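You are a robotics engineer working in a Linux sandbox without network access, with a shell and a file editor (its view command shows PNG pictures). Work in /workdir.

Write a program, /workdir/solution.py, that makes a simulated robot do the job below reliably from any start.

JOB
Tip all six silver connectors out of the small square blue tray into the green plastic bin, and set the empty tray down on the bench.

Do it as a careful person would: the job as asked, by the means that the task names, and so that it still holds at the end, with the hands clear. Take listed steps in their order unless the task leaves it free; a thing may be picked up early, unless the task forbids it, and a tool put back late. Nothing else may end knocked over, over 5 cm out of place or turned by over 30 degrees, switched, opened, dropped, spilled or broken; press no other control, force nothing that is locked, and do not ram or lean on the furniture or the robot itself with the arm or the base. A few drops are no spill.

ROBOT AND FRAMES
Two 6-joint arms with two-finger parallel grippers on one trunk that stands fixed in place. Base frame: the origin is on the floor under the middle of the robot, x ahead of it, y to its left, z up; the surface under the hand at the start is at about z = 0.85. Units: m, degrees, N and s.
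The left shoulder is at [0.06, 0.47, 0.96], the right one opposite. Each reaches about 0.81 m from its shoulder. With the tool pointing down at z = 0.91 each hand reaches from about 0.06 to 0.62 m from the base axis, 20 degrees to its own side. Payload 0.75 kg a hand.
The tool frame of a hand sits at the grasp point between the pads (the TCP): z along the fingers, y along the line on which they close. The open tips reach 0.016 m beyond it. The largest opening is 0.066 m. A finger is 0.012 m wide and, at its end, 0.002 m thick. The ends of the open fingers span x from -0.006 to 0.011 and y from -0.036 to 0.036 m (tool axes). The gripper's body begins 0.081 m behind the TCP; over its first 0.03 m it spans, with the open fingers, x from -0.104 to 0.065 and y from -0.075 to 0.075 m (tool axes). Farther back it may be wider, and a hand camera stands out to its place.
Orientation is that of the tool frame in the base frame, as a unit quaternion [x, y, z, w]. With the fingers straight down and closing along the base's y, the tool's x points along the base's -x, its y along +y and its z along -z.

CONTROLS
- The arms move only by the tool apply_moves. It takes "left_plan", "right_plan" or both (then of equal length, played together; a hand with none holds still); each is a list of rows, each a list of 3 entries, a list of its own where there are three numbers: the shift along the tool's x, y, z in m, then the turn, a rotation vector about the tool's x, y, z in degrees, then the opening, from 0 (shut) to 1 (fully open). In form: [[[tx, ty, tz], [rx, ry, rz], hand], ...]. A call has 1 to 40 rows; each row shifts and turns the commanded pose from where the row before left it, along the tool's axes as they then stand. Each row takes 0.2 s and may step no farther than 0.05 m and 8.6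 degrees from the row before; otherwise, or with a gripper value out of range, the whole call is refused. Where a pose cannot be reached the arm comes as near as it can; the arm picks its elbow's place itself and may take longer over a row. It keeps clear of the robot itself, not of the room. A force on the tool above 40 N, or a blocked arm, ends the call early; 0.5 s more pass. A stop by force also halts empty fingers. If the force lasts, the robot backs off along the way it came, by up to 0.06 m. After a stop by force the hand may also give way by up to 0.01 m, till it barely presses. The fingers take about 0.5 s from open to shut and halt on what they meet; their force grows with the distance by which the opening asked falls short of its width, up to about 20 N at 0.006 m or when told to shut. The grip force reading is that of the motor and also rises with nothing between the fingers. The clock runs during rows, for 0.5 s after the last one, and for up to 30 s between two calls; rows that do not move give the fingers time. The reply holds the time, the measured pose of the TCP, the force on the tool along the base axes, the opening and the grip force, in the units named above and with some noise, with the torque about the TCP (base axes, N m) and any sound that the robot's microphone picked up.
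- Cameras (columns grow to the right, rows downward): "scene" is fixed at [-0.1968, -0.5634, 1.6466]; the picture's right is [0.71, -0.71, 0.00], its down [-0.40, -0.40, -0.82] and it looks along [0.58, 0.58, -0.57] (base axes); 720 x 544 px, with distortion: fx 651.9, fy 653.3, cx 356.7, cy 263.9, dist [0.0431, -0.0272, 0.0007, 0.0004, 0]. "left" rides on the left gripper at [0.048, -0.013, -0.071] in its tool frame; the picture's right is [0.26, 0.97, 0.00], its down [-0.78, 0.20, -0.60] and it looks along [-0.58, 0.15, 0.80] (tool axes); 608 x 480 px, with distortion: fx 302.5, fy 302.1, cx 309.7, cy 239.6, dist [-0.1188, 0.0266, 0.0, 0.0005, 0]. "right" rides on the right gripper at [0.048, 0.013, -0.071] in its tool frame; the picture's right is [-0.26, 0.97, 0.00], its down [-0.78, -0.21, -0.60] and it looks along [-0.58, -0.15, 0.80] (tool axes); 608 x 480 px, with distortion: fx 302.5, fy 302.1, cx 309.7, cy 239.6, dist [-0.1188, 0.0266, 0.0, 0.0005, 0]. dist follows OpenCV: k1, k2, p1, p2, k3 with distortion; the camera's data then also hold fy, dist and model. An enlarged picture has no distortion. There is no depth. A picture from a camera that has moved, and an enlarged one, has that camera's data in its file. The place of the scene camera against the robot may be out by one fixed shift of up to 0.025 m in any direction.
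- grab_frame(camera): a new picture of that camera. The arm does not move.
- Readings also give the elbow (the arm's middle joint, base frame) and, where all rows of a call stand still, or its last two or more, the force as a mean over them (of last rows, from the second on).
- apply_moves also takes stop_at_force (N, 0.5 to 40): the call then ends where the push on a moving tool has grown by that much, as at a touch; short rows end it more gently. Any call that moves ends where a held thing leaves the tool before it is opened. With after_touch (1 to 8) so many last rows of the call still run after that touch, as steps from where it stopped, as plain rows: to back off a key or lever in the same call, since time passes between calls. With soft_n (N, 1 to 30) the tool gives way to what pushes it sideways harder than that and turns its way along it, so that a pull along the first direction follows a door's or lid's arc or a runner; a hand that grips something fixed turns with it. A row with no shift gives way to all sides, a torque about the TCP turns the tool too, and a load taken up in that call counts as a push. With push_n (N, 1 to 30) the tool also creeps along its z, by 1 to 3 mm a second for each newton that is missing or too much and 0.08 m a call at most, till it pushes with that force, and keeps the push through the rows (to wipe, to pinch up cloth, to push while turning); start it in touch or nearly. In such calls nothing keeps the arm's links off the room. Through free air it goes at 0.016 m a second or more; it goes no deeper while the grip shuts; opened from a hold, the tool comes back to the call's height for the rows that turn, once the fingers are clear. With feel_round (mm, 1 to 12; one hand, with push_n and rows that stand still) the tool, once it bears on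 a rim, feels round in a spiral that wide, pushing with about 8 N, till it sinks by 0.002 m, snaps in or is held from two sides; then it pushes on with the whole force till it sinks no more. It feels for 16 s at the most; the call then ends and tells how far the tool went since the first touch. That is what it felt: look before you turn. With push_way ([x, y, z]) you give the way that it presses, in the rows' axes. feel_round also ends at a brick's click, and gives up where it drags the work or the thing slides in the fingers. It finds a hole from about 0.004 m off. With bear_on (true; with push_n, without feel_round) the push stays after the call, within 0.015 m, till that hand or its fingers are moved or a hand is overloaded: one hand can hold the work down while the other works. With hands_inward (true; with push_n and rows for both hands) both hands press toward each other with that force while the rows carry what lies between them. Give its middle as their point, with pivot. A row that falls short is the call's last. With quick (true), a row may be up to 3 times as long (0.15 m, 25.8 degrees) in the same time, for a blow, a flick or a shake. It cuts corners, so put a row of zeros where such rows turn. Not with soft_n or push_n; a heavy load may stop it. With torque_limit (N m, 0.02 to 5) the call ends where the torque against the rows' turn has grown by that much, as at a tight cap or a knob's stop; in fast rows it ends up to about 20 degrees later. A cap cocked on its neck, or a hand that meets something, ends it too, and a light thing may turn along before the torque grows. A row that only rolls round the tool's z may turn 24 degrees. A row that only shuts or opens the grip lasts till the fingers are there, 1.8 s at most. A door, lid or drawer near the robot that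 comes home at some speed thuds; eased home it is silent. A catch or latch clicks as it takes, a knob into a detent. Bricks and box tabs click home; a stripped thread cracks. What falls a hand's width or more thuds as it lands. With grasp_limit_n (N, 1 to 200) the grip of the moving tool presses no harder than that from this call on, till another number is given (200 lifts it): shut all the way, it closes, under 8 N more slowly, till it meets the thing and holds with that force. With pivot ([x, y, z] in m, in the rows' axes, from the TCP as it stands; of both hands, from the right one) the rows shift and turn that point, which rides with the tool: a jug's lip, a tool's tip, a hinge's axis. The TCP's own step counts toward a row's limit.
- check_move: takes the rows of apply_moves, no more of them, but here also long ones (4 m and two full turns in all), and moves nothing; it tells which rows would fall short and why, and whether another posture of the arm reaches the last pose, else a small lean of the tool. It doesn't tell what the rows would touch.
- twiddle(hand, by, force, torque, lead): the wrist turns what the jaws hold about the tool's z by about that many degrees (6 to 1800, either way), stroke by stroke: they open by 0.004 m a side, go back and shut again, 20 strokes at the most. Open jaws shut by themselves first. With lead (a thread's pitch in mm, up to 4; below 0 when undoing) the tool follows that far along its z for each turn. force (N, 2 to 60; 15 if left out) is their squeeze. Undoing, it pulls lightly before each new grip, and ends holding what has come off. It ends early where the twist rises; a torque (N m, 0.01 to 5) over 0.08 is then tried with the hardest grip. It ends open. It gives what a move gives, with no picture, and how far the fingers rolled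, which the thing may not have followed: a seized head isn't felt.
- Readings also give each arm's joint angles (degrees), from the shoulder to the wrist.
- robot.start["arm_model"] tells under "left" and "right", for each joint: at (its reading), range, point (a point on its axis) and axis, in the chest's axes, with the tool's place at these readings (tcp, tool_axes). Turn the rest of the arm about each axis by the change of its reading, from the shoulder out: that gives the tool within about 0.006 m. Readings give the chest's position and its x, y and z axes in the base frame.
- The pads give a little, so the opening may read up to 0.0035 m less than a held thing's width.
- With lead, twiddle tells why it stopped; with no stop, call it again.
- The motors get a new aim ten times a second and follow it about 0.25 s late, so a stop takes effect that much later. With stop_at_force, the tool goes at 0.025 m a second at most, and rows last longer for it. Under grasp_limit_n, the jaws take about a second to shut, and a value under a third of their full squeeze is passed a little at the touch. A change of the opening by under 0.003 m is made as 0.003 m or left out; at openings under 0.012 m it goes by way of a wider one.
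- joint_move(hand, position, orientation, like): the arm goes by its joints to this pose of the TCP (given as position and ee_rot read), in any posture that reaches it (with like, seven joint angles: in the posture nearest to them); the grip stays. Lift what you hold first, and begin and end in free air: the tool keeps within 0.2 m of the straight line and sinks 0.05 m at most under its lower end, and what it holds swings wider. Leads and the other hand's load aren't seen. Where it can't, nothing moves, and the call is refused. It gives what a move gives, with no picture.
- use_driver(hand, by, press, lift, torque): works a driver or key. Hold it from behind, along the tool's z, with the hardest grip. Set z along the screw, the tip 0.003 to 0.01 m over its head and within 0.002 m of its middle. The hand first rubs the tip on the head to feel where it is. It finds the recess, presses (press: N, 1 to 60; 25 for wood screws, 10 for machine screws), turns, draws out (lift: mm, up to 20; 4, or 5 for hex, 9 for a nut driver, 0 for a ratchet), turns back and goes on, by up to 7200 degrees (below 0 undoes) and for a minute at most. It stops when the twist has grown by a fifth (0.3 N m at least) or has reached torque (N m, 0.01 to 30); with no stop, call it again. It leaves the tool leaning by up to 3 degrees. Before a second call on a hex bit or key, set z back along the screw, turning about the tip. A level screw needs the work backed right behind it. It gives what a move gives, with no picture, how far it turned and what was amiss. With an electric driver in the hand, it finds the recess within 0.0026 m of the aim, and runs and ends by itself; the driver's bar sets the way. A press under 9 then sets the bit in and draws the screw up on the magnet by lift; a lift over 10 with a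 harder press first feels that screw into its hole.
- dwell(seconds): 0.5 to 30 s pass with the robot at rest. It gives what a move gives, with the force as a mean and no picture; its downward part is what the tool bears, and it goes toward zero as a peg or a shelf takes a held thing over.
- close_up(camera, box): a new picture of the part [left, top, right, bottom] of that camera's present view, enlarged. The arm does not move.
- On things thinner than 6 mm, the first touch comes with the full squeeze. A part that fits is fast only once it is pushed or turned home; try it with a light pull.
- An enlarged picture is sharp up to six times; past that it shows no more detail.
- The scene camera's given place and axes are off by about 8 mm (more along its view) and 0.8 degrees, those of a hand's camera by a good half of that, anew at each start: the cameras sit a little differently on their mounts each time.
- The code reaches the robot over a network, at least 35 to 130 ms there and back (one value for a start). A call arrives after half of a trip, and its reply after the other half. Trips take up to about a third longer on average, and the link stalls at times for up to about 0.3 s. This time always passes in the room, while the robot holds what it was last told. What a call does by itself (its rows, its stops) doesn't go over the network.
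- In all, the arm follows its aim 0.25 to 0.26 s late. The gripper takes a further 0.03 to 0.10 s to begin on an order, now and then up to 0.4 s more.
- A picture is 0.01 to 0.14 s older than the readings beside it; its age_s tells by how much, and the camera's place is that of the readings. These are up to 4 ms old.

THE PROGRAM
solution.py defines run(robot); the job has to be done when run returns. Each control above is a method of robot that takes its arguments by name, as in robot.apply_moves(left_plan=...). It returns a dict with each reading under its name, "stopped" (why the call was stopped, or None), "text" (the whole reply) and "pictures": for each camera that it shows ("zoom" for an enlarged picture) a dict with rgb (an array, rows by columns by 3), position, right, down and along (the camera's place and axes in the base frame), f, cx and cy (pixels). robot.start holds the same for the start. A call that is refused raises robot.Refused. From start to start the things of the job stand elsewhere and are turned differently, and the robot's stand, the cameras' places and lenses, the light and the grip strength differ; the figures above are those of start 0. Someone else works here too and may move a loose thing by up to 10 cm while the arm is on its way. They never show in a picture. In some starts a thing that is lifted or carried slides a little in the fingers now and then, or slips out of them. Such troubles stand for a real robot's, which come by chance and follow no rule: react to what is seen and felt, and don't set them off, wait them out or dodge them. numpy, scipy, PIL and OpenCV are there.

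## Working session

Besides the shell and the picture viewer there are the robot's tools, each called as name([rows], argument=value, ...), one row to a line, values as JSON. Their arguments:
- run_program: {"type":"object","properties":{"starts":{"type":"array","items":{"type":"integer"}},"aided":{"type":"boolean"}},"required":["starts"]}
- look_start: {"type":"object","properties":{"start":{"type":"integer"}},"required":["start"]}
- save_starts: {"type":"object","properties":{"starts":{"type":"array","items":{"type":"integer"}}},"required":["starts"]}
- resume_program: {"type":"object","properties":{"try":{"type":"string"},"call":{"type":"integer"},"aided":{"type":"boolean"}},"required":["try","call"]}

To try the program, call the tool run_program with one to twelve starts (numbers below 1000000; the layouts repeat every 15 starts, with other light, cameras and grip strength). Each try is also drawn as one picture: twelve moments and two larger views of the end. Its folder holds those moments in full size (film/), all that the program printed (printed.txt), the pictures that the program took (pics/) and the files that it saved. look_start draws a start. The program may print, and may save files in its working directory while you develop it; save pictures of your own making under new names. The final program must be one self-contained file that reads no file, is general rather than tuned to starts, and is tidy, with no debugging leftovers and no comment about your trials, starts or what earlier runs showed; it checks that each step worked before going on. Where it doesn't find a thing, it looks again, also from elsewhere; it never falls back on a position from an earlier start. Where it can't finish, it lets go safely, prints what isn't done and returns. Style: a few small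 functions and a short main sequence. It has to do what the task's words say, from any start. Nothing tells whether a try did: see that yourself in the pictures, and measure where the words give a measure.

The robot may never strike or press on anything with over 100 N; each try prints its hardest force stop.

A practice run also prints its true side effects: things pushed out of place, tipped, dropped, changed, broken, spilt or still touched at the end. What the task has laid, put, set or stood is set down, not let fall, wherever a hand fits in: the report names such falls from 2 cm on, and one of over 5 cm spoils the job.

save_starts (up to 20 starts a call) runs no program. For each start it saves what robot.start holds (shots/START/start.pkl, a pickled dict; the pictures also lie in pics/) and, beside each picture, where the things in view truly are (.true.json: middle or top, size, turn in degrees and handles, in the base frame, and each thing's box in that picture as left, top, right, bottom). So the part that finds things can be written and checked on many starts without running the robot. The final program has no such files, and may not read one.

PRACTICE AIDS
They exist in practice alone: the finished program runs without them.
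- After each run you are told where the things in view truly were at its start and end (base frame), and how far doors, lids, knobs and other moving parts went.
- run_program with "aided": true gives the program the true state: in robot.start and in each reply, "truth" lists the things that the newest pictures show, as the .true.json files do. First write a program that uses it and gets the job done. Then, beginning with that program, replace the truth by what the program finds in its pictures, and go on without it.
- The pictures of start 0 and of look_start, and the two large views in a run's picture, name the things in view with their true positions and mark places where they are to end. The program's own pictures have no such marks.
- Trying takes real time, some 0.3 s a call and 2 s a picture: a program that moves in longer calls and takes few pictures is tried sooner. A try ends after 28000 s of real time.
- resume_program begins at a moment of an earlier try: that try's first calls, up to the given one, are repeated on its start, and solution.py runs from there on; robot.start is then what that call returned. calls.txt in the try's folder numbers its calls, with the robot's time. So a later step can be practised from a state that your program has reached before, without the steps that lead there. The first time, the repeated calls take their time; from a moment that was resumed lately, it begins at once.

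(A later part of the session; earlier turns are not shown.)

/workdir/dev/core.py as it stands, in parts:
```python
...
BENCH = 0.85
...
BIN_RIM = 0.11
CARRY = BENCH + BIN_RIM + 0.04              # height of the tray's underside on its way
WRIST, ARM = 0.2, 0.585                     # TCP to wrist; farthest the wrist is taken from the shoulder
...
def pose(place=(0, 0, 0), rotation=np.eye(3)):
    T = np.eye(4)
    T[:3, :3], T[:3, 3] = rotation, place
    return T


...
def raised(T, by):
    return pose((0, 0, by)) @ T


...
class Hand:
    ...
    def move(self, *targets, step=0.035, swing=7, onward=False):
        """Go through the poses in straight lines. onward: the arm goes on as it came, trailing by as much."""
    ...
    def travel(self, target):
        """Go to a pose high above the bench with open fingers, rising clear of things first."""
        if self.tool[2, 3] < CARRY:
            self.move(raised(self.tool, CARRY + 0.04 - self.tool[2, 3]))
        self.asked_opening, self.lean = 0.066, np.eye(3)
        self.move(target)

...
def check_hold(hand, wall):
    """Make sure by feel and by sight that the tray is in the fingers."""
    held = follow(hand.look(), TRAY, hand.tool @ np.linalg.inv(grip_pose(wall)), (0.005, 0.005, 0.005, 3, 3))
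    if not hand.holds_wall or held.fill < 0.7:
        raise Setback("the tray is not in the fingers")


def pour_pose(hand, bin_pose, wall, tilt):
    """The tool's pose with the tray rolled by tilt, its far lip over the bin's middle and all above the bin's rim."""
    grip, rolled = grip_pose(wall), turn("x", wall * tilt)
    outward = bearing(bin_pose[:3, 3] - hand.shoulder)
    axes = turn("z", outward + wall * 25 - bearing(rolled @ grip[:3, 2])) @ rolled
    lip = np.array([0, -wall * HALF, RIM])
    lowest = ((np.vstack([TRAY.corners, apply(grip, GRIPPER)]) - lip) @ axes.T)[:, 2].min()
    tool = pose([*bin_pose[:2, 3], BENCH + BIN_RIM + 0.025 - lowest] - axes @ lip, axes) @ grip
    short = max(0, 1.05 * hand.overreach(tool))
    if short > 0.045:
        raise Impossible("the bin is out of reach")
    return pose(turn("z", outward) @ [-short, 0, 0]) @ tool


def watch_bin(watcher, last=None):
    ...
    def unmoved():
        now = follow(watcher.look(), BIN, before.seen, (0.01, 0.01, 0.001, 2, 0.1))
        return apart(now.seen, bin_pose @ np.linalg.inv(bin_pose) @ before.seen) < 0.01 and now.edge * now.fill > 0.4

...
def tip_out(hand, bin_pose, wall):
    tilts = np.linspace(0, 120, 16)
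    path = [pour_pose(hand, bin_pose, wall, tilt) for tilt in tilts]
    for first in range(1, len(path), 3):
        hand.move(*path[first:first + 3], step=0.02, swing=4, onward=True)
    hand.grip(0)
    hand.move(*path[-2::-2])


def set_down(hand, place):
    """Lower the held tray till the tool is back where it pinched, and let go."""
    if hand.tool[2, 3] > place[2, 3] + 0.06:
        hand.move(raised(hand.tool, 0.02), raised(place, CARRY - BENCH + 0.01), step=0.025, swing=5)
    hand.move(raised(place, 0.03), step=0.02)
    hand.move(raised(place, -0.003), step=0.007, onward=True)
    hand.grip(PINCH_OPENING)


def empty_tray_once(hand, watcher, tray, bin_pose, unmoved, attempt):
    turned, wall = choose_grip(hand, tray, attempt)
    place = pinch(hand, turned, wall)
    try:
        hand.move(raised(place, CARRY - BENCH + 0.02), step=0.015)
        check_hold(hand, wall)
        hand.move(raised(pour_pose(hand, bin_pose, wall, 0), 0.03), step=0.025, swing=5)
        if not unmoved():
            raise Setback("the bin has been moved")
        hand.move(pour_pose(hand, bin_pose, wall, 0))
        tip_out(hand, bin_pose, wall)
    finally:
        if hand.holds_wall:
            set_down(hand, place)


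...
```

View /workdir/runs/007_start0/film.png

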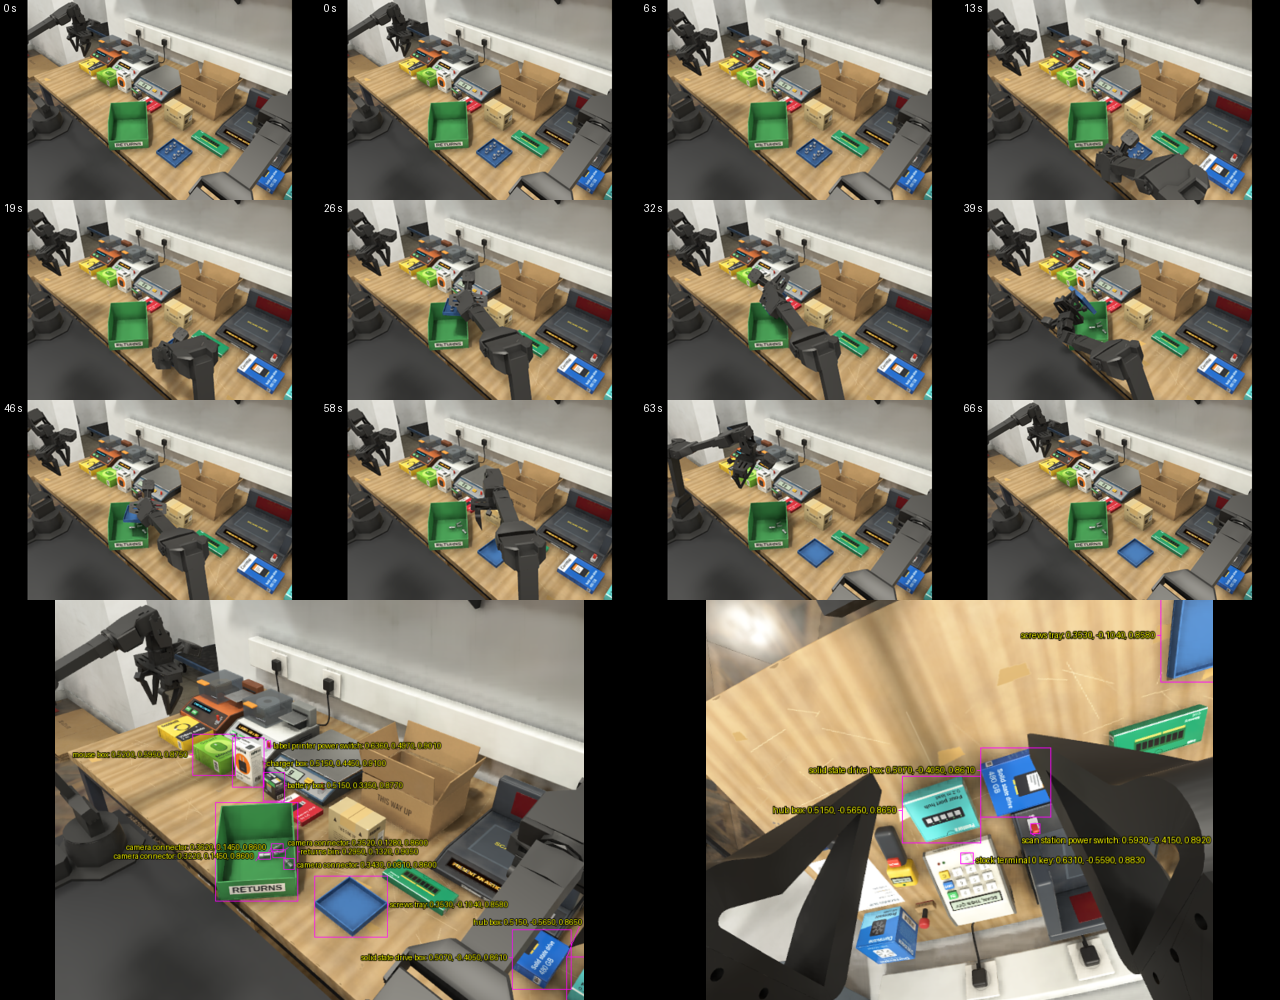

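```bash
cd /workdir; ls runs/007_start0 runs/007_start0/film | head -50; cat runs/007_start0/printed.txt; sed -n 31,52p runs/007_start8/log.txt | cut -c1-150
```

```text
runs/007_start0:
calls.txt
film
film.png
log.txt
p001.pkl
p003.pkl
p005.pkl
p006.pkl
p008.pkl
p009.pkl
p011.pkl
p013.pkl
p015.pkl
p017.pkl
p021.pkl
p023.pkl
p038.pkl
p040.pkl
pics
printed.txt
solution.py

runs/007_start0/film:
00_0s.png
01_0s.png
02_6s.png
03_13s.png
04_19s.png
05_26s.png
06_32s.png
07_39s.png
08_46s.png
09_58s.png
10_63s.png
11_66s.png
Done
19 19.8 r grip 3 [0.4633, -0.2224, 0.8712] trail [ 1  1 11] o 0.0022 F [-8.8, -6.6, 9.5]   [('tray', [0.45, -0.15, 0.858], 180.0, 0), (' bin', [0.436,
20 23.1 r empty_tray_once 13 [0.4636, -0.2224, 1.0227] trail [  0   0 -18] o 0.0022 F [2.3, 0.0, -12.2]   [('tray', [0.457, -0.153, 1.014], 179.0, 3),
21 PIC right check_hold [('tray', [0.456, -0.153, 1.014], 179.0, 3), (' bin', [0.436, 0.057, 0.905], -103.0, 0)]
     see tray [ 0.464  -0.1688  1.0013] yaw -2.3 lean [-1.3  0.3] e 0.59 f 0.94 tip [  7.3 -54.    5.2]
22 25.6 r empty_tray_once 8 [0.4863, -0.036, 1.0344] trail [-2 -5 -2] o 0.0022 F [-11.8, -15.9, -4.5]   [('tray', [0.449, 0.023, 1.027], -149.0, 3), (
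23 PIC left unmoved [('tray', [0.45, 0.024, 1.028], -149.0, 3), (' bin', [0.436, 0.057, 0.905], -103.0, 0)]
     see bin [0.434  0.0708 0.8491] yaw -101.0 lean [-0.  -0.5] e 0.81 f 0.84
24 26.7 r empty_tray_once 1 [0.4876, -0.0326, 1.0111] trail [-1 -2  5] o 0.0022 F [2.0, 1.5, 5.1]   [('tray', [0.45, 0.027, 1.004], -149.0, 3), (' bin
25 29.2 r tip_out 9 [0.5087, -0.0013, 1.0426] trail [ 0 -3 -2] o 0.0022 F [-14.3, -20.1, -7.1]   [('tray', [0.466, 0.039, 1.015], -130.0, 27), (' bin'
26 31.6 r tip_out 9 [0.4971, 0.0319, 1.0811] trail [ 1 -1 -2] o 0.0022 F [4.0, 5.6, 4.9]   [('tray', [0.461, 0.057, 1.04], -115.0, 51), (' bin', [0.43
27 34.1 r tip_out 9 [0.4638, 0.059, 1.0713] trail [  3   5 -26] o 0.0022 F [13.8, 20.8, -2.5]   [('tray', [0.44, 0.073, 1.02], -107.0, 73), (' bin', [
28 36.6 r tip_out 9 [0.4171, 0.0666, 1.1139] trail [ 2  3 -6] o 0.0022 F [4.8, 10.3, 2.6]  thud, thud, thud [('tray', [0.414, 0.076, 1.061], -105.0, 9
29 38.8 r tip_out 8 [0.3793, 0.0836, 1.1048] trail [ 1 -2  0] o 0.0022 F [-5.6, -17.5, 1.8]   [('tray', [0.393, 0.084, 1.063], -110.0, 120), (' bin', 
30 40.1 r grip 3 [0.3789, 0.084, 1.1053] trail [ 0 -1  0] o 0.0022 F [-4.7, -16.4, 2.0]   [('tray', [0.392, 0.085, 1.063], -110.0, 120), (' bin', [0.4
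31 45.3 r tip_out 23 [0.4897, -0.0276, 0.9844] trail [  1   3 -22] o 0.0022 F [14.1, 19.3, -0.3]   [('tray', [0.451, 0.031, 0.977], -148.0, 2), (' bin
32 47.8 r set_down 9 [0.4634, -0.2179, 1.0202] trail [  0   4 -11] o 0.0022 F [11.8, 11.3, -1.9]   [('tray', [0.456, -0.148, 1.012], 180.0, 3), (' bin
33 49.9 r set_down 7 [0.4641, -0.2216, 0.9091] trail [1 1 8] o 0.0022 F [0.8, 2.5, 5.2]   [('tray', [0.453, -0.149, 0.897], 179.0, 2), (' bin', [0.436
34 51.7 r set_down 6 [0.4645, -0.2223, 0.8714] trail [ 2  1 11] o 0.0022 F [2.4, 2.6, 8.7]   [('tray', [0.451, -0.149, 0.858], -180.0, 0), (' bin', [0
35 53.0 r grip 3 [0.4642, -0.2225, 0.8709] trail [ 2  1 11] o 0.0182 F [-1.0, -3.1, 7.2]   [('tray', [0.45, -0.146, 0.858], -179.0, 0), (' bin', [0.43
36 54.8 r find 6 [0.4631, -0.222, 1.0243] trail [ -1   1 -16] o 0.0182 F [0.6, 1.1, -10.7]   [('tray', [0.45, -0.147, 0.858], -179.0, 0), (' bin', [0.
37 57.7 r find 11 [0.4096, -0.1609, 1.0456] trail [0 0 2] o 0.0659 F [-20.7, -16.3, -11.2]   [('tray', [0.45, -0.147, 0.858], -179.0, 0), (' bin', [0.
38 PIC right find [('tray', [0.45, -0.147, 0.858], -179.0, 0), (' bin', [0.436, 0.056, 0.905], -102.0, 0)]
```

```bash
cd /workdir/dev; python - <<'EOF'
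s=open('core.py').read()
s=s.replace('''    tool = pose([*bin_pose[:2, 3], BENCH + BIN_RIM + 0.025 - lowest] - axes @ lip, axes) @ grip
''','''    height = np.interp(tilt, (0, 45), (CARRY, CARRY - 0.02)) - lowest
    tool = pose([*bin_pose[:2, 3], height] - axes @ lip, axes) @ grip
''')
s=s.replace('CARRY = BENCH + BIN_RIM + 0.04              # height of the tray\'s underside on its way','CARRY = BENCH + BIN_RIM + 0.055             # the tray\'s underside on its way; the arm may sag by 0.035')
s=s.replace('''    tilts = np.linspace(0, 120, 16)
    path = [pour_pose(hand, bin_pose, wall, tilt) for tilt in tilts]
    for first in range(1, len(path), 3):
        hand.move(*path[first:first + 3], step=0.02, swing=4, onward=True)
''','''    path = [pour_pose(hand, bin_pose, wall, tilt) for tilt in np.linspace(0, 120, 13)]
    hand.move(*path[1:], step=0.02, swing=4)
''')
s=s.replace('''        hand.move(raised(place, CARRY - BENCH + 0.02), step=0.015)
        check_hold(hand, wall)
        hand.move(raised(pour_pose(hand, bin_pose, wall, 0), 0.03), step=0.025, swing=5)
''','''        hand.move(raised(place, CARRY - BENCH), step=0.015)
        check_hold(hand, wall)
        hand.move(pour_pose(hand, bin_pose, wall, 0), step=0.025, swing=5)
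''').replace('''        hand.move(pour_pose(hand, bin_pose, wall, 0))
''','')
s=s.replace("hand.move(raised(hand.tool, 0.02), raised(place, CARRY - BENCH + 0.01), step=0.025, swing=5)","hand.move(raised(place, CARRY - BENCH), step=0.025, swing=5)")
s=s.replace("CARRY + 0.04","CARRY + 0.025").replace("bin_pose @ np.linalg.inv(bin_pose) @ before.seen","before.seen")
open('core.py','w').write(s)
EOF
cat core.py debug.py > ../solution.py
cat > ev.py <<'EOF'
import sys,glob,pickle,re,numpy as np
for d in sorted(glob.glob(f'/workdir/runs/{sys.argv[1]}_*'),key=lambda x:int(x.split('start')[1])):
    L=open(d+'/log.txt').read().split('\n'); out=d.split('/')[-1]
    c,t=pickle.load(open(sorted(glob.glob(d+'/p0*.pkl')+glob.glob(d+'/p1*.pkl'))[-1],'rb'))
    if t:
        b=[x for x in t if x['name']=='returns bin']
        if b:
            a=np.radians(b[0]['yaw']); R=np.array([[np.cos(a),-np.sin(a)],[np.sin(a),np.cos(a)]])
            P=np.array([(np.array(x['centre'][:2])-b[0]['centre'][:2])@R for x in t if x['name']=='camera connector']).reshape(-1,2)
            out+=f' in {int(((abs(P[:,0])<.085)&(abs(P[:,1])<.1)).sum())}/{len(P)}'
    for i,l in enumerate(L):
        if ' r grip ' in l and ' r pinch ' in L[i-1]:
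            tips=[re.search(r'tip \[(.*)\]',x).group(1).split() for x in L[i-3:i] if 'tip [' in x]
            tr=lambda x:(re.search(r"\('tray', \[(.*?)\]",x) or [0,'0,0,0'])[1]
            y=[float(tr(x).split(',')[1]) for x in (L[i-1],l)]
            out+=f" | C {tips[-1] if tips else ''} {re.search(r'trail .*? o',L[i-1])[0][6:-2]} dy {1000*(y[1]-y[0]):.0f} {re.search(r' o [0-9.]*',l)[0]}"
        if 'PIC right check_hold' in l: out+=' held '+re.sub(r'.*lean','',L[i+1])
        if 'stopped' in l: out+=' STOP '+l[:20]+l[l.index('stopped'):][:70]
    print(re.sub(r' +',' ',out).replace("'",''),'|',open(d+'/printed.txt').read().replace('\n','; '))
EOF
```

```text
(no output)
```

run_program(starts=[1,2,3,4,6,7,9,11,13,14], aided=true)

```text
start 1: the program ran to its end; ended at 61 s after 37 calls; force stops 0; side effects: none; picture: runs/008_start1/film.png
truly, at the start (base frame, m): screws tray middle [0.35, -0.05, 0.858], turned -180.0 degrees; returns bin middle [0.293, 0.222, 0.905], turned 144.0 degrees; camera connector middle [0.375, -0.028, 0.867], turned -180.0 degrees; camera connector middle [0.35, -0.028, 0.867], turned -180.0 degrees; camera connector middle [0.325, -0.028, 0.867], turned -180.0 degrees; camera connector middle [0.375, -0.072, 0.867], turned -180.0 degrees; camera connector middle [0.35, -0.072, 0.867], turned -180.0 degrees; camera connector middle [0.325, -0.072, 0.867], turned -180.0 degrees; charger box middle [0.515, 0.495, 0.91], turned -86.0 degrees; battery box middle [0.515, 0.385, 0.877], turned -96.0 degrees; hub box middle [0.515, -0.515, 0.865], turned -90.0 degrees; solid state drive box middle [0.507, -0.355, 0.861], turned 0.0 degrees; mouse box middle [0.52, 0.645, 0.875], turned 0.0 degrees;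 scan station power switch middle [0.593, -0.365, 0.892], turned to 50.0 degrees (shut 0.0, open 50.0); memory stick box middle [0.508, 0.275, 0.858], turned 0.0 degrees; label printer power switch middle [0.636, 0.547, 0.901], turned to 50.0 degrees (shut 0.0, open 50.0)
truly, at the end (base frame, m): screws tray middle [0.352, -0.046, 0.858], turned -180.0 degrees; returns bin middle [0.293, 0.222, 0.905], turned 144.0 degrees; camera connector middle [0.378, 0.215, 0.86], turned -26.0 degrees; camera connector middle [0.345, 0.209, 0.86], turned 8.0 degrees; camera connector middle [0.291, 0.202, 0.86], turned -122.0 degrees; camera connector middle [0.343, 0.285, 0.867], turned 81.0 degrees; camera connector middle [0.264, 0.282, 0.867], turned 168.0 degrees; camera connector middle [0.257, 0.171, 0.86], turned 92.0 degrees; charger box middle [0.515, 0.495, 0.91], turned -86.0 degrees; hub box middle [0.515, -0.515, 0.865], turned -90.0 degrees; battery box middle [0.515, 0.385, 0.877], turned -96.0 degrees; solid state drive box middle [0.507, -0.355, 0.861], turned 0.0 degrees; mouse box middle [0.52, 0.645, 0.875], turned 0.0 degrees; scan station power switch middle [0.593, -0.365, 0.892], turned to 50.0 degrees (shut 0.0, open 50.0); memory stick box middle [0.508, 0.275, 0.858], turned 0.0 degrees; stock terminal 0 key middle [0.631, -0.509, 0.883], slid to -0.0 (shut 0.0, open 0.004)
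truly, parts that move: scan station power switch turns from 0 (shut) to 50 (open) degrees: 50 at the start, 50 to 50 on the way, 50 at the end; label printer power switch turns from 0 (shut) to 50 (open) degrees: 50 at the start, 50 to 50 on the way, 50 at the end; stock terminal 0 key slides from 0 (shut) to 4 (open) mm: -0 at the start, -0 to -0 on the way, -0 at the end; hand scanner scan key slides from 0 (shut) to 4 (open) mm: -0 at the start, -0 to -0 on the way, -0 at the end; stock terminal 1 key slides from 0 (shut) to 4 (open) mm: -0 at the start, -0 to -0 on the way, -0 at the end; stock terminal 2 key slides from 0 (shut) to 4 (open) mm: -0 at the start, -0 to -0 on the way, -0 at the end; stock terminal 3 key slides from 0 (shut) to 4 (open) mm: -0 at the start, -0 to -0 on the way, -0 at the end; order carton first long flap turns from 0 (shut) to 105 (open) degrees: 100.6 at the start, 100.6 to 100.6 on the way, 100.6 at the end
Done

start 2: the program crashed; ended at 34 s after 35 calls; force stops 0; side effects: none; picture: runs/008_start2/film.png
truly, at the start (base frame, m): screws tray middle [0.4, -0.15, 0.858], turned -180.0 degrees; returns bin middle [0.39, 0.14, 0.905], turned -20.0 degrees; camera connector middle [0.425, -0.128, 0.867], turned -180.0 degrees; camera connector middle [0.4, -0.128, 0.867], turned -180.0 degrees; camera connector middle [0.375, -0.128, 0.867], turned -180.0 degrees; camera connector middle [0.425, -0.172, 0.867], turned -180.0 degrees; camera connector middle [0.4, -0.172, 0.867], turned -180.0 degrees; camera connector middle [0.375, -0.172, 0.867], turned -180.0 degrees; charger box middle [0.565, 0.395, 0.91], turned -86.0 degrees; solid state drive box middle [0.557, -0.455, 0.861], turned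 0.0 degrees; mouse box middle [0.57, 0.545, 0.875], turned 0.0 degrees; hub box middle [0.565, -0.615, 0.865], turned -90.0 degrees; battery box middle [0.565, 0.285, 0.877], turned -96.0 degrees; scan station power switch middle [0.643, -0.465, 0.892], turned to 50.0 degrees (shut 0.0, open 50.0)
truly, at the end (base frame, m): screws tray middle [0.4, -0.15, 0.858], turned -180.0 degrees; returns bin middle [0.39, 0.14, 0.905], turned -20.0 degrees; camera connector middle [0.425, -0.128, 0.867], turned -180.0 degrees; camera connector middle [0.4, -0.128, 0.867], turned -180.0 degrees; camera connector middle [0.375, -0.128, 0.867], turned -180.0 degrees; camera connector middle [0.425, -0.172, 0.867], turned -180.0 degrees; camera connector middle [0.4, -0.172, 0.867], turned -180.0 degrees; camera connector middle [0.375, -0.172, 0.867], turned -180.0 degrees; solid state drive box middle [0.555, -0.44, 0.861], turned -1.0 degrees; hub box middle [0.565, -0.615, 0.865], turned -90.0 degrees; scan station power switch middle [0.643, -0.465, 0.892], turned to 50.0 degrees (shut 0.0, open 50.0); stock terminal 0 key middle [0.681, -0.609, 0.883], slid to -0.0 (shut 0.0, open 0.004); stock terminal 1 key middle [0.705, -0.58, 0.892], slid to -0.0 (shut 0.0, open 0.004); stock terminal 2 key middle [0.705, -0.609, 0.892], slid to -0.0 (shut 0.0, open 0.004); stock terminal 4 key middle [0.729, -0.58, 0.901], slid to -0.0 (shut 0.0, open 0.004); stock terminal 3 key middle [0.705, -0.638, 0.892], slid to -0.0 (shut 0.0, open 0.004)
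truly, parts that move: scan station power switch turns from 0 (shut) to 50 (open) degrees: 50 at the start, 50 to 50 on the way, 50 at the end; parcel scale power switch turns from 0 (shut) to 50 (open) degrees: 50 at the start, 50 to 50 on the way, 50 at the end; parcel scale tare key slides from 0 (shut) to 4 (open) mm: -0 at the start, -0 to -0 on the way, -0 at the end; stock terminal 0 key slides from 0 (shut) to 4 (open) mm: -0 at the start, -0 to -0 on the way, -0 at the end; stock terminal 1 key slides from 0 (shut) to 4 (open) mm: -0 at the start, -0 to -0 on the way, -0 at the end; stock terminal 2 key slides from 0 (shut) to 4 (open) mm: -0 at the start, -0 to -0 on the way, -0 at the end; stock terminal 4 key slides from 0 (shut) to 4 (open) mm: -0 at the start, -0 to -0 on the way, -0 at the end; stock terminal 3 key slides from 0 (shut) to 4 (open) mm: -0 at the start, -0 to -0 on the way, -0 at the end
Trying again: the fingers did not get the tray's wall
Trying again: the tray is no longer where it was
Not done: the right hand fell short
Traceback (most recent call last):
  File "solution.py", line 551, in run
    try: _run(_R(robot))
         ~~~~^^^^^^^^^^^
  File "solution.py", line 508, in run
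    each.travel(each.home)
    ~~~~~~~~~~~^^^^^^^^^^^
  File "solution.py", line 311, in travel
    self.move(raised(self.tool, CARRY + 0.025 - self.tool[2, 3]))
    ~~~~~~~~~^^^^^^^^^^^^^^^^^^^^^^^^^^^^^^^^^^^^^^^^^^^^^^^^^^^^
  File "solution.py", line 302, in move
    raise Setback(f"the {self.name} hand fell short")
<run_path>.Setback: the right hand fell short

start 3: the program ran to its end; ended at 60 s after 37 calls; force stops 0; side effects: none; picture: runs/008_start3/film.png
truly, at the start (base frame, m): screws tray middle [0.4, -0.05, 0.858], turned -180.0 degrees; returns bin middle [0.398, 0.166, 0.905], turned 179.0 degrees; camera connector middle [0.425, -0.028, 0.867], turned -180.0 degrees; camera connector middle [0.4, -0.028, 0.867], turned -180.0 degrees; camera connector middle [0.375, -0.028, 0.867], turned -180.0 degrees; camera connector middle [0.425, -0.072, 0.867], turned -180.0 degrees; camera connector middle [0.4, -0.072, 0.867], turned -180.0 degrees; camera connector middle [0.375, -0.072, 0.867], turned -180.0 degrees; charger box middle [0.565, 0.495, 0.91], turned -86.0 degrees; battery box middle [0.565, 0.385, 0.877], turned -96.0 degrees; hub box middle [0.565, -0.515, 0.865], turned -90.0 degrees; solid state drive box middle [0.557, -0.355, 0.861], turned 0.0 degrees; mouse box middle [0.57, 0.645, 0.875], turned 0.0 degrees; packed stamp middle [0.535, -0.715, 0.883], turned -90.0 degrees; memory stick box middle [0.558, 0.275, 0.858], turned 0.0 degrees; scan station power switch middle [0.643, -0.365, 0.892], turned to 50.0 degrees (shut 0.0, open 50.0)
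truly, at the end (base frame, m): screws tray middle [0.402, -0.046, 0.858], turned -179.0 degrees; returns bin middle [0.397, 0.166, 0.905], turned 179.0 degrees; camera connector middle [0.346, 0.226, 0.86], turned -118.0 degrees; camera connector middle [0.349, 0.124, 0.86], turned 145.0 degrees; camera connector middle [0.41, 0.138, 0.86], turned -89.0 degrees; camera connector middle [0.415, 0.246, 0.86], turned 113.0 degrees; camera connector middle [0.371, 0.097, 0.86], turned 111.0 degrees; camera connector middle [0.413, 0.231, 0.86], turned 83.0 degrees; charger box middle [0.565, 0.495, 0.91], turned -86.0 degrees; hub box middle [0.565, -0.515, 0.865], turned -90.0 degrees; battery box middle [0.565, 0.385, 0.877], turned -96.0 degrees; solid state drive box middle [0.557, -0.355, 0.861], turned 0.0 degrees; mouse box middle [0.57, 0.645, 0.875], turned 0.0 degrees; packed stamp middle [0.535, -0.715, 0.883], turned -90.0 degrees; scan station power switch middle [0.643, -0.365, 0.892], turned to 50.0 degrees (shut 0.0, open 50.0); memory stick box middle [0.558, 0.275, 0.858], turned 0.0 degrees
truly, parts that move: scan station power switch turns from 0 (shut) to 50 (open) degrees: 50 at the start, 50 to 50 on the way, 50 at the end; order carton first long flap turns from 0 (shut) to 105 (open) degrees: 100.6 at the start, 100.6 to 100.6 on the way, 100.6 at the end; order carton second end flap turns from 0 (shut) to 105 (open) degrees: 109.5 at the start, 109.5 to 109.5 on the way, 109.5 at the end; parcel scale power switch turns from 0 (shut) to 50 (open) degrees: 50 at the start, 50 to 50 on the way, 50 at the end; parcel scale tare key slides from 0 (shut) to 4 (open) mm: -0 at the start, -0 to -0 on the way, -0 at the end; order carton first end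 flap turns from 0 (shut) to 105 (open) degrees: 109.6 at the start, 109.6 to 109.6 on the way, 109.6 at the end
Done

start 4: the program ran to its end; ended at 61 s after 37 calls; force stops 0; side effects: none; picture: runs/008_start4/film.png
truly, at the start (base frame, m): screws tray middle [0.55, -0.25, 0.858], turned -180.0 degrees; returns bin middle [0.483, 0.092, 0.905], turned 89.0 degrees; camera connector middle [0.575, -0.228, 0.867], turned -180.0 degrees; camera connector middle [0.55, -0.228, 0.867], turned -180.0 degrees; camera connector middle [0.525, -0.228, 0.867], turned -180.0 degrees; camera connector middle [0.575, -0.272, 0.867], turned -180.0 degrees; camera connector middle [0.55, -0.272, 0.867], turned -180.0 degrees; camera connector middle [0.525, -0.272, 0.867], turned -180.0 degrees
truly, at the end (base frame, m): screws tray middle [0.552, -0.248, 0.858], turned 180.0 degrees; returns bin middle [0.483, 0.092, 0.905], turned 89.0 degrees; camera connector middle [0.507, 0.148, 0.86], turned 135.0 degrees; camera connector middle [0.479, 0.11, 0.86], turned -5.0 degrees; camera connector middle [0.536, 0.05, 0.86], turned -6.0 degrees; camera connector middle [0.445, 0.167, 0.86], turned 77.0 degrees; camera connector middle [0.498, 0.04, 0.86], turned -159.0 degrees; camera connector middle [0.482, 0.073, 0.86], turned -72.0 degrees
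truly, parts that move: order carton first long flap turns from 0 (shut) to 105 (open) degrees: 100.6 at the start, 100.6 to 100.6 on the way, 100.6 at the end; order carton second end flap turns from 0 (shut) to 105 (open) degrees: 109.5 at the start, 109.5 to 109.5 on the way, 109.5 at the end; scan station power switch turns from 0 (shut) to 50 (open) degrees: 50 at the start, 50 to 50 on the way, 50 at the end; parcel scale power switch turns from 0 (shut) to 50 (open) degrees: 50 at the start, 50 to 50 on the way, 50 at the end; parcel scale tare key slides from 0 (shut) to 4 (open) mm: -0 at the start, -0 to -0 on the way, -0 at the end; order carton first end flap turns from 0 (shut) to 105 (open) degrees: 109.6 at the start, 109.6 to 109.6 on the way, 109.6 at the end
Done

start 6: the program ran to its end; ended at 59 s after 37 calls; force stops 0; side effects: none; picture: runs/008_start6/film.png
truly, at the start (base frame, m): screws tray middle [0.35, -0.15, 0.858], turned -180.0 degrees; returns bin middle [0.328, 0.168, 0.905], turned -34.0 degrees; camera connector middle [0.375, -0.128, 0.867], turned -180.0 degrees; camera connector middle [0.35, -0.128, 0.867], turned -180.0 degrees; camera connector middle [0.325, -0.128, 0.867], turned -180.0 degrees; camera connector middle [0.375, -0.172, 0.867], turned -180.0 degrees; camera connector middle [0.35, -0.172, 0.867], turned -180.0 degrees; camera connector middle [0.325, -0.172, 0.867], turned -180.0 degrees; charger box middle [0.515, 0.395, 0.91], turned -86.0 degrees; solid state drive box middle [0.507, -0.455, 0.861], turned 0.0 degrees; mouse box middle [0.52, 0.545, 0.875], turned 0.0 degrees; hub box middle [0.515, -0.615, 0.865], turned -90.0 degrees; scan station power switch middle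 [0.593, -0.465, 0.892], turned to 50.0 degrees (shut 0.0, open 50.0); battery box middle [0.515, 0.285, 0.877], turned -96.0 degrees; label printer power switch middle [0.636, 0.447, 0.901], turned to 50.0 degrees (shut 0.0, open 50.0); label printer return key middle [0.62, 0.57, 0.886], slid to -0.0 (shut 0.0, open 0.004)
truly, at the end (base frame, m): screws tray middle [0.352, -0.145, 0.858], turned -180.0 degrees; returns bin middle [0.328, 0.168, 0.905], turned -34.0 degrees; camera connector middle [0.394, 0.154, 0.86], turned 33.0 degrees; camera connector middle [0.232, 0.127, 0.86], turned 74.0 degrees; camera connector middle [0.319, 0.079, 0.86], turned 4.0 degrees; camera connector middle [0.328, 0.231, 0.86], turned -17.0 degrees; camera connector middle [0.31, 0.228, 0.86], turned 6.0 degrees; camera connector middle [0.317, 0.181, 0.86], turned 81.0 degrees; charger box middle [0.515, 0.395, 0.91], turned -86.0 degrees; solid state drive box middle [0.507, -0.455, 0.861], turned 0.0 degrees; mouse box middle [0.52, 0.545, 0.875], turned 0.0 degrees; hub box middle [0.515, -0.615, 0.865], turned -90.0 degrees; scan station power switch middle [0.593, -0.465, 0.892], turned to 50.0 degrees (shut 0.0, open 50.0); battery box middle [0.515, 0.285, 0.877], turned -96.0 degrees; label printer power switch middle [0.636, 0.447, 0.901], turned to 50.0 degrees (shut 0.0, open 50.0); label printer return key middle [0.62, 0.57, 0.886], slid to -0.0 (shut 0.0, open 0.004)
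truly, parts that move: scan station power switch turns from 0 (shut) to 50 (open) degrees: 50 at the start, 50 to 50 on the way, 50 at the end; label printer power switch turns from 0 (shut) to 50 (open) degrees: 50 at the start, 50 to 50 on the way, 50 at the end; label printer return key slides from 0 (shut) to 4 (open) mm: -0 at the start, -0 to -0 on the way, -0 at the end; order carton first long flap turns from 0 (shut) to 105 (open) degrees: 100.6 at the start, 100.6 to 100.6 on the way, 100.6 at the end; order carton second end flap turns from 0 (shut) to 105 (open) degrees: 109.5 at the start, 109.5 to 109.5 on the way, 109.5 at the end; parcel scale power switch turns from 0 (shut) to 50 (open) degrees: 50 at the start, 50 to 50 on the way, 50 at the end; parcel scale tare key slides from 0 (shut) to 4 (open) mm: -0 at the start, -0 to -0 on the way, -0 at the end; order carton first end flap turns from 0 (shut) to 105 (open) degrees: 109.6 at the start, 109.6 to 109.6 on the way, 109.6 at the end
Done

start 7: the program ran to its end; ended at 58 s after 37 calls; force stops 0; side effects: none; picture: runs/008_start7/film.png
truly, at the start (base frame, m): screws tray middle [0.45, -0.15, 0.858], turned -180.0 degrees; returns bin middle [0.394, 0.077, 0.905], turned 109.0 degrees; camera connector middle [0.475, -0.128, 0.867], turned -180.0 degrees; camera connector middle [0.45, -0.128, 0.867], turned -180.0 degrees; camera connector middle [0.425, -0.128, 0.867], turned -180.0 degrees; camera connector middle [0.475, -0.172, 0.867], turned -180.0 degrees; camera connector middle [0.45, -0.172, 0.867], turned -180.0 degrees; camera connector middle [0.425, -0.172, 0.867], turned -180.0 degrees; charger box middle [0.615, 0.395, 0.91], turned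 -86.0 degrees; solid state drive box middle [0.607, -0.455, 0.861], turned 0.0 degrees; mouse box middle [0.62, 0.545, 0.875], turned 0.0 degrees
truly, at the end (base frame, m): screws tray middle [0.453, -0.149, 0.858], turned -180.0 degrees; returns bin middle [0.394, 0.077, 0.905], turned 110.0 degrees; camera connector middle [0.468, 0.083, 0.86], turned -73.0 degrees; camera connector middle [0.31, 0.075, 0.86], turned 152.0 degrees; camera connector middle [0.41, 0.027, 0.866], turned -59.0 degrees; camera connector middle [0.415, 0.122, 0.86], turned -131.0 degrees; camera connector middle [0.4, 0.027, 0.86], turned 44.0 degrees; camera connector middle [0.301, 0.095, 0.86], turned -156.0 degrees; charger box middle [0.615, 0.395, 0.91], turned -86.0 degrees; solid state drive box middle [0.607, -0.455, 0.861], turned 0.0 degrees; mouse box middle [0.62, 0.545, 0.875], turned 0.0 degrees; hub box middle [0.615, -0.615, 0.865], turned -90.0 degrees
truly, parts that move: order carton first long flap turns from 0 (shut) to 105 (open) degrees: 100.6 at the start, 100.6 to 100.6 on the way, 100.6 at the end; order carton second end flap turns from 0 (shut) to 105 (open) degrees: 109.5 at the start, 109.5 to 109.5 on the way, 109.5 at the end; scan station power switch turns from 0 (shut) to 50 (open) degrees: 50 at the start, 50 to 50 on the way, 50 at the end; parcel scale power switch turns from 0 (shut) to 50 (open) degrees: 50 at the start, 50 to 50 on the way, 50 at the end; parcel scale tare key slides from 0 (shut) to 4 (open) mm: -0 at the start, -0 to -0 on the way, -0 at the end; order carton first end flap turns from 0 (shut) to 105 (open) degrees: 109.6 at the start, 109.6 to 109.6 on the way, 109.6 at the end
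Done

start 9: the program ran to its end; ended at 59 s after 37 calls; force stops 0; side effects: none; picture: runs/008_start9/film.png
truly, at the start (base frame, m): screws tray middle [0.4, -0.1, 0.858], turned -180.0 degrees; returns bin middle [0.377, 0.141, 0.905], turned -7.0 degrees; camera connector middle [0.425, -0.078, 0.867], turned -180.0 degrees; camera connector middle [0.4, -0.078, 0.867], turned -180.0 degrees; camera connector middle [0.375, -0.078, 0.867], turned -180.0 degrees; camera connector middle [0.425, -0.122, 0.867], turned -180.0 degrees; camera connector middle [0.4, -0.122, 0.867], turned -180.0 degrees; camera connector middle [0.375, -0.122, 0.867], turned -180.0 degrees; charger box middle [0.565, 0.445, 0.91], turned -86.0 degrees; solid state drive box middle [0.557, -0.405, 0.861], turned 0.0 degrees; hub box middle [0.565, -0.565, 0.865], turned -90.0 degrees; battery box middle [0.565, 0.335, 0.877], turned -96.0 degrees; mouse box middle [0.57, 0.595, 0.875], turned 0.0 degrees; scan station power switch middle [0.643, -0.415, 0.892], turned to 50.0 degrees (shut 0.0, open 50.0)
truly, at the end (base frame, m): screws tray middle [0.402, -0.095, 0.858], turned -179.0 degrees; returns bin middle [0.377, 0.141, 0.905], turned -7.0 degrees; camera connector middle [0.386, 0.101, 0.86], turned -50.0 degrees; camera connector middle [0.423, 0.049, 0.86], turned -125.0 degrees; camera connector middle [0.388, 0.066, 0.86], turned 117.0 degrees; camera connector middle [0.352, 0.199, 0.86], turned -149.0 degrees; camera connector middle [0.322, 0.182, 0.86], turned 164.0 degrees; camera connector middle [0.366, 0.117, 0.86], turned -129.0 degrees; charger box middle [0.565, 0.445, 0.91], turned -86.0 degrees; solid state drive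 box middle [0.557, -0.405, 0.861], turned 0.0 degrees; hub box middle [0.565, -0.565, 0.865], turned -90.0 degrees; battery box middle [0.565, 0.335, 0.877], turned -96.0 degrees; mouse box middle [0.57, 0.595, 0.875], turned 0.0 degrees; scan station power switch middle [0.643, -0.415, 0.892], turned to 50.0 degrees (shut 0.0, open 50.0)
truly, parts that move: scan station power switch turns from 0 (shut) to 50 (open) degrees: 50 at the start, 50 to 50 on the way, 50 at the end; parcel scale power switch turns from 0 (shut) to 50 (open) degrees: 50 at the start, 50 to 50 on the way, 50 at the end; order carton first long flap turns from 0 (shut) to 105 (open) degrees: 100.6 at the start, 100.6 to 100.6 on the way, 100.6 at the end; order carton second end flap turns from 0 (shut) to 105 (open) degrees: 109.5 at the start, 109.5 to 109.5 on the way, 109.5 at the end; order carton first end flap turns from 0 (shut) to 105 (open) degrees: 109.6 at the start, 109.6 to 109.6 on the way, 109.6 at the end
Done

start 11: the program crashed; ended at 37 s after 36 calls; force stops 0; side effects: none; picture: runs/008_start11/film.png
truly, at the start (base frame, m): screws tray middle [0.4, -0.15, 0.858], turned -180.0 degrees; returns bin middle [0.395, 0.073, 0.905], turned 88.0 degrees; camera connector middle [0.425, -0.128, 0.867], turned -180.0 degrees; camera connector middle [0.4, -0.128, 0.867], turned -180.0 degrees; camera connector middle [0.375, -0.128, 0.867], turned -180.0 degrees; camera connector middle [0.425, -0.172, 0.867], turned -180.0 degrees; camera connector middle [0.4, -0.172, 0.867], turned -180.0 degrees; camera connector middle [0.375, -0.172, 0.867], turned -180.0 degrees; charger box middle [0.565, 0.395, 0.91], turned -86.0 degrees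; solid state drive box middle [0.557, -0.455, 0.861], turned 0.0 degrees; mouse box middle [0.57, 0.545, 0.875], turned 0.0 degrees; hub box middle [0.565, -0.615, 0.865], turned -90.0 degrees; battery box middle [0.565, 0.285, 0.877], turned -96.0 degrees; scan station power switch middle [0.643, -0.465, 0.892], turned to 50.0 degrees (shut 0.0, open 50.0)
truly, at the end (base frame, m): screws tray middle [0.4, -0.15, 0.858], turned -180.0 degrees; returns bin middle [0.395, 0.073, 0.905], turned 88.0 degrees; camera connector middle [0.425, -0.128, 0.867], turned -180.0 degrees; camera connector middle [0.4, -0.128, 0.867], turned -180.0 degrees; camera connector middle [0.375, -0.128, 0.867], turned -180.0 degrees; camera connector middle [0.425, -0.172, 0.867], turned -180.0 degrees; camera connector middle [0.4, -0.172, 0.867], turned -180.0 degrees; camera connector middle [0.375, -0.172, 0.867], turned -180.0 degrees; solid state drive box middle [0.553, -0.438, 0.861], turned -3.0 degrees; hub box middle [0.565, -0.615, 0.865], turned -90.0 degrees; scan station power switch middle [0.643, -0.465, 0.892], turned to 50.0 degrees (shut 0.0, open 50.0); stock terminal 0 key middle [0.681, -0.609, 0.883], slid to -0.0 (shut 0.0, open 0.004); stock terminal 1 key middle [0.705, -0.58, 0.892], slid to -0.0 (shut 0.0, open 0.004); stock terminal 2 key middle [0.705, -0.609, 0.892], slid to -0.0 (shut 0.0, open 0.004); stock terminal 4 key middle [0.729, -0.58, 0.901], slid to -0.0 (shut 0.0, open 0.004); stock terminal 3 key middle [0.705, -0.638, 0.892], slid to -0.0 (shut 0.0, open 0.004)
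truly, parts that move: scan station power switch turns from 0 (shut) to 50 (open) degrees: 50 at the start, 50 to 50 on the way, 50 at the end; parcel scale power switch turns from 0 (shut) to 50 (open) degrees: 50 at the start, 50 to 50 on the way, 50 at the end; parcel scale tare key slides from 0 (shut) to 4 (open) mm: -0 at the start, -0 to -0 on the way, -0 at the end; stock terminal 0 key slides from 0 (shut) to 4 (open) mm: -0 at the start, -0 to -0 on the way, -0 at the end; stock terminal 1 key slides from 0 (shut) to 4 (open) mm: -0 at the start, -0 to -0 on the way, -0 at the end; stock terminal 2 key slides from 0 (shut) to 4 (open) mm: -0 at the start, -0 to -0 on the way, -0 at the end; stock terminal 4 key slides from 0 (shut) to 4 (open) mm: -0 at the start, -0 to -0 on the way, -0 at the end; stock terminal 5 key slides from 0 (shut) to 4 (open) mm: -0 at the start, -0 to -0 on the way, -0 at the end
Trying again: the fingers did not get the tray's wall
Trying again: the right hand fell short
Not done: the right hand fell short
Traceback (most recent call last):
  File "solution.py", line 551, in run
    try: _run(_R(robot))
         ~~~~^^^^^^^^^^^
  File "solution.py", line 508, in run
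    each.travel(each.home)
    ~~~~~~~~~~~^^^^^^^^^^^
  File "solution.py", line 311, in travel
    self.move(raised(self.tool, CARRY + 0.025 - self.tool[2, 3]))
    ~~~~~~~~~^^^^^^^^^^^^^^^^^^^^^^^^^^^^^^^^^^^^^^^^^^^^^^^^^^^^
  File "solution.py", line 302, in move
    raise Setback(f"the {self.name} hand fell short")
<run_path>.Setback: the right hand fell short

start 13: the program ran to its end; ended at 61 s after 37 calls; force stops 0; side effects: none; picture: runs/008_start13/film.png
truly, at the start (base frame, m): screws tray middle [0.4, -0.1, 0.858], turned -180.0 degrees; returns bin middle [0.335, 0.198, 0.905], turned -170.0 degrees; camera connector middle [0.425, -0.078, 0.867], turned -180.0 degrees; camera connector middle [0.4, -0.078, 0.867], turned -180.0 degrees; camera connector middle [0.375, -0.078, 0.867], turned -180.0 degrees; camera connector middle [0.425, -0.122, 0.867], turned -180.0 degrees; camera connector middle [0.4, -0.122, 0.867], turned -180.0 degrees; camera connector middle [0.375, -0.122, 0.867], turned -180.0 degrees; solid state drive box middle [0.557, -0.405, 0.861], turned 0.0 degrees; hub box middle [0.565, -0.565, 0.865], turned -90.0 degrees; scan station power switch middle [0.643, -0.415, 0.892], turned to 50.0 degrees (shut 0.0, open 50.0); memory stick box middle [0.558, 0.225, 0.858], turned 0.0 degrees
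truly, at the end (base frame, m): screws tray middle [0.401, -0.097, 0.858], turned -179.0 degrees; returns bin middle [0.335, 0.199, 0.905], turned -171.0 degrees; camera connector middle [0.355, 0.275, 0.86], turned -14.0 degrees; camera connector middle [0.31, 0.224, 0.86], turned 141.0 degrees; camera connector middle [0.319, 0.115, 0.86], turned 97.0 degrees; camera connector middle [0.261, 0.257, 0.86], turned -144.0 degrees; camera connector middle [0.321, 0.259, 0.86], turned 177.0 degrees; camera connector middle [0.316, 0.139, 0.86], turned 133.0 degrees; solid state drive box middle [0.557, -0.405, 0.861], turned 0.0 degrees; hub box middle [0.565, -0.565, 0.865], turned -90.0 degrees; scan station power switch middle [0.643, -0.415, 0.892], turned to 50.0 degrees (shut 0.0, open 50.0)
truly, parts that move: scan station power switch turns from 0 (shut) to 50 (open) degrees: 50 at the start, 50 to 50 on the way, 50 at the end; order carton first long flap turns from 0 (shut) to 105 (open) degrees: 100.6 at the start, 100.6 to 100.6 on the way, 100.6 at the end; order carton second end flap turns from 0 (shut) to 105 (open) degrees: 109.5 at the start, 109.5 to 109.5 on the way, 109.5 at the end; parcel scale power switch turns from 0 (shut) to 50 (open) degrees: 50 at the start, 50 to 50 on the way, 50 at the end; parcel scale tare key slides from 0 (shut) to 4 (open) mm: -0 at the start, -0 to -0 on the way, -0 at the end; order carton first end flap turns from 0 (shut) to 105 (open) degrees: 109.6 at the start, 109.6 to 109.6 on the way, 109.6 at the end
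Done

start 14: the program ran to its end; ended at 59 s after 37 calls; force stops 0; side effects: none; picture: runs/008_start14/film.png
truly, at the start (base frame, m): screws tray middle [0.45, -0.1, 0.858], turned -180.0 degrees; returns bin middle [0.429, 0.093, 0.905], turned 114.0 degrees; camera connector middle [0.475, -0.078, 0.867], turned -180.0 degrees; camera connector middle [0.45, -0.078, 0.867], turned -180.0 degrees; camera connector middle [0.425, -0.078, 0.867], turned -180.0 degrees; camera connector middle [0.475, -0.122, 0.867], turned -180.0 degrees; camera connector middle [0.45, -0.122, 0.867], turned -180.0 degrees; camera connector middle [0.425, -0.122, 0.867], turned -180.0 degrees; charger box middle [0.615, 0.445, 0.91], turned -86.0 degrees; solid state drive box middle [0.607, -0.405, 0.861], turned 0.0 degrees; hub box middle [0.615, -0.565, 0.865], turned -90.0 degrees; battery box middle [0.615, 0.335, 0.877], turned -96.0 degrees; mouse box middle [0.62, 0.595, 0.875], turned 0.0 degrees
truly, at the end (base frame, m): screws tray middle [0.452, -0.099, 0.858], turned -180.0 degrees; returns bin middle [0.429, 0.093, 0.905], turned 114.0 degrees; camera connector middle [0.443, 0.159, 0.86], turned 149.0 degrees; camera connector middle [0.482, 0.133, 0.86], turned -95.0 degrees; camera connector middle [0.377, 0.011, 0.86], turned -120.0 degrees; camera connector middle [0.457, 0.056, 0.86], turned 110.0 degrees; camera connector middle [0.369, 0.131, 0.86], turned -162.0 degrees; camera connector middle [0.356, 0.05, 0.86], turned 9.0 degrees; charger box middle [0.615, 0.445, 0.91], turned -86.0 degrees; solid state drive box middle [0.607, -0.405, 0.861], turned 0.0 degrees; hub box middle [0.615, -0.565, 0.865], turned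 -90.0 degrees; battery box middle [0.615, 0.335, 0.877], turned -96.0 degrees; mouse box middle [0.62, 0.595, 0.875], turned 0.0 degrees
truly, parts that move: order carton first long flap turns from 0 (shut) to 105 (open) degrees: 100.6 at the start, 100.6 to 100.6 on the way, 100.6 at the end; order carton second end flap turns from 0 (shut) to 105 (open) degrees: 109.5 at the start, 109.5 to 109.5 on the way, 109.5 at the end; scan station power switch turns from 0 (shut) to 50 (open) degrees: 50 at the start, 50 to 50 on the way, 50 at the end; order carton first end flap turns from 0 (shut) to 105 (open) degrees: 109.6 at the start, 109.6 to 109.6 on the way, 109.6 at the end
Done
```

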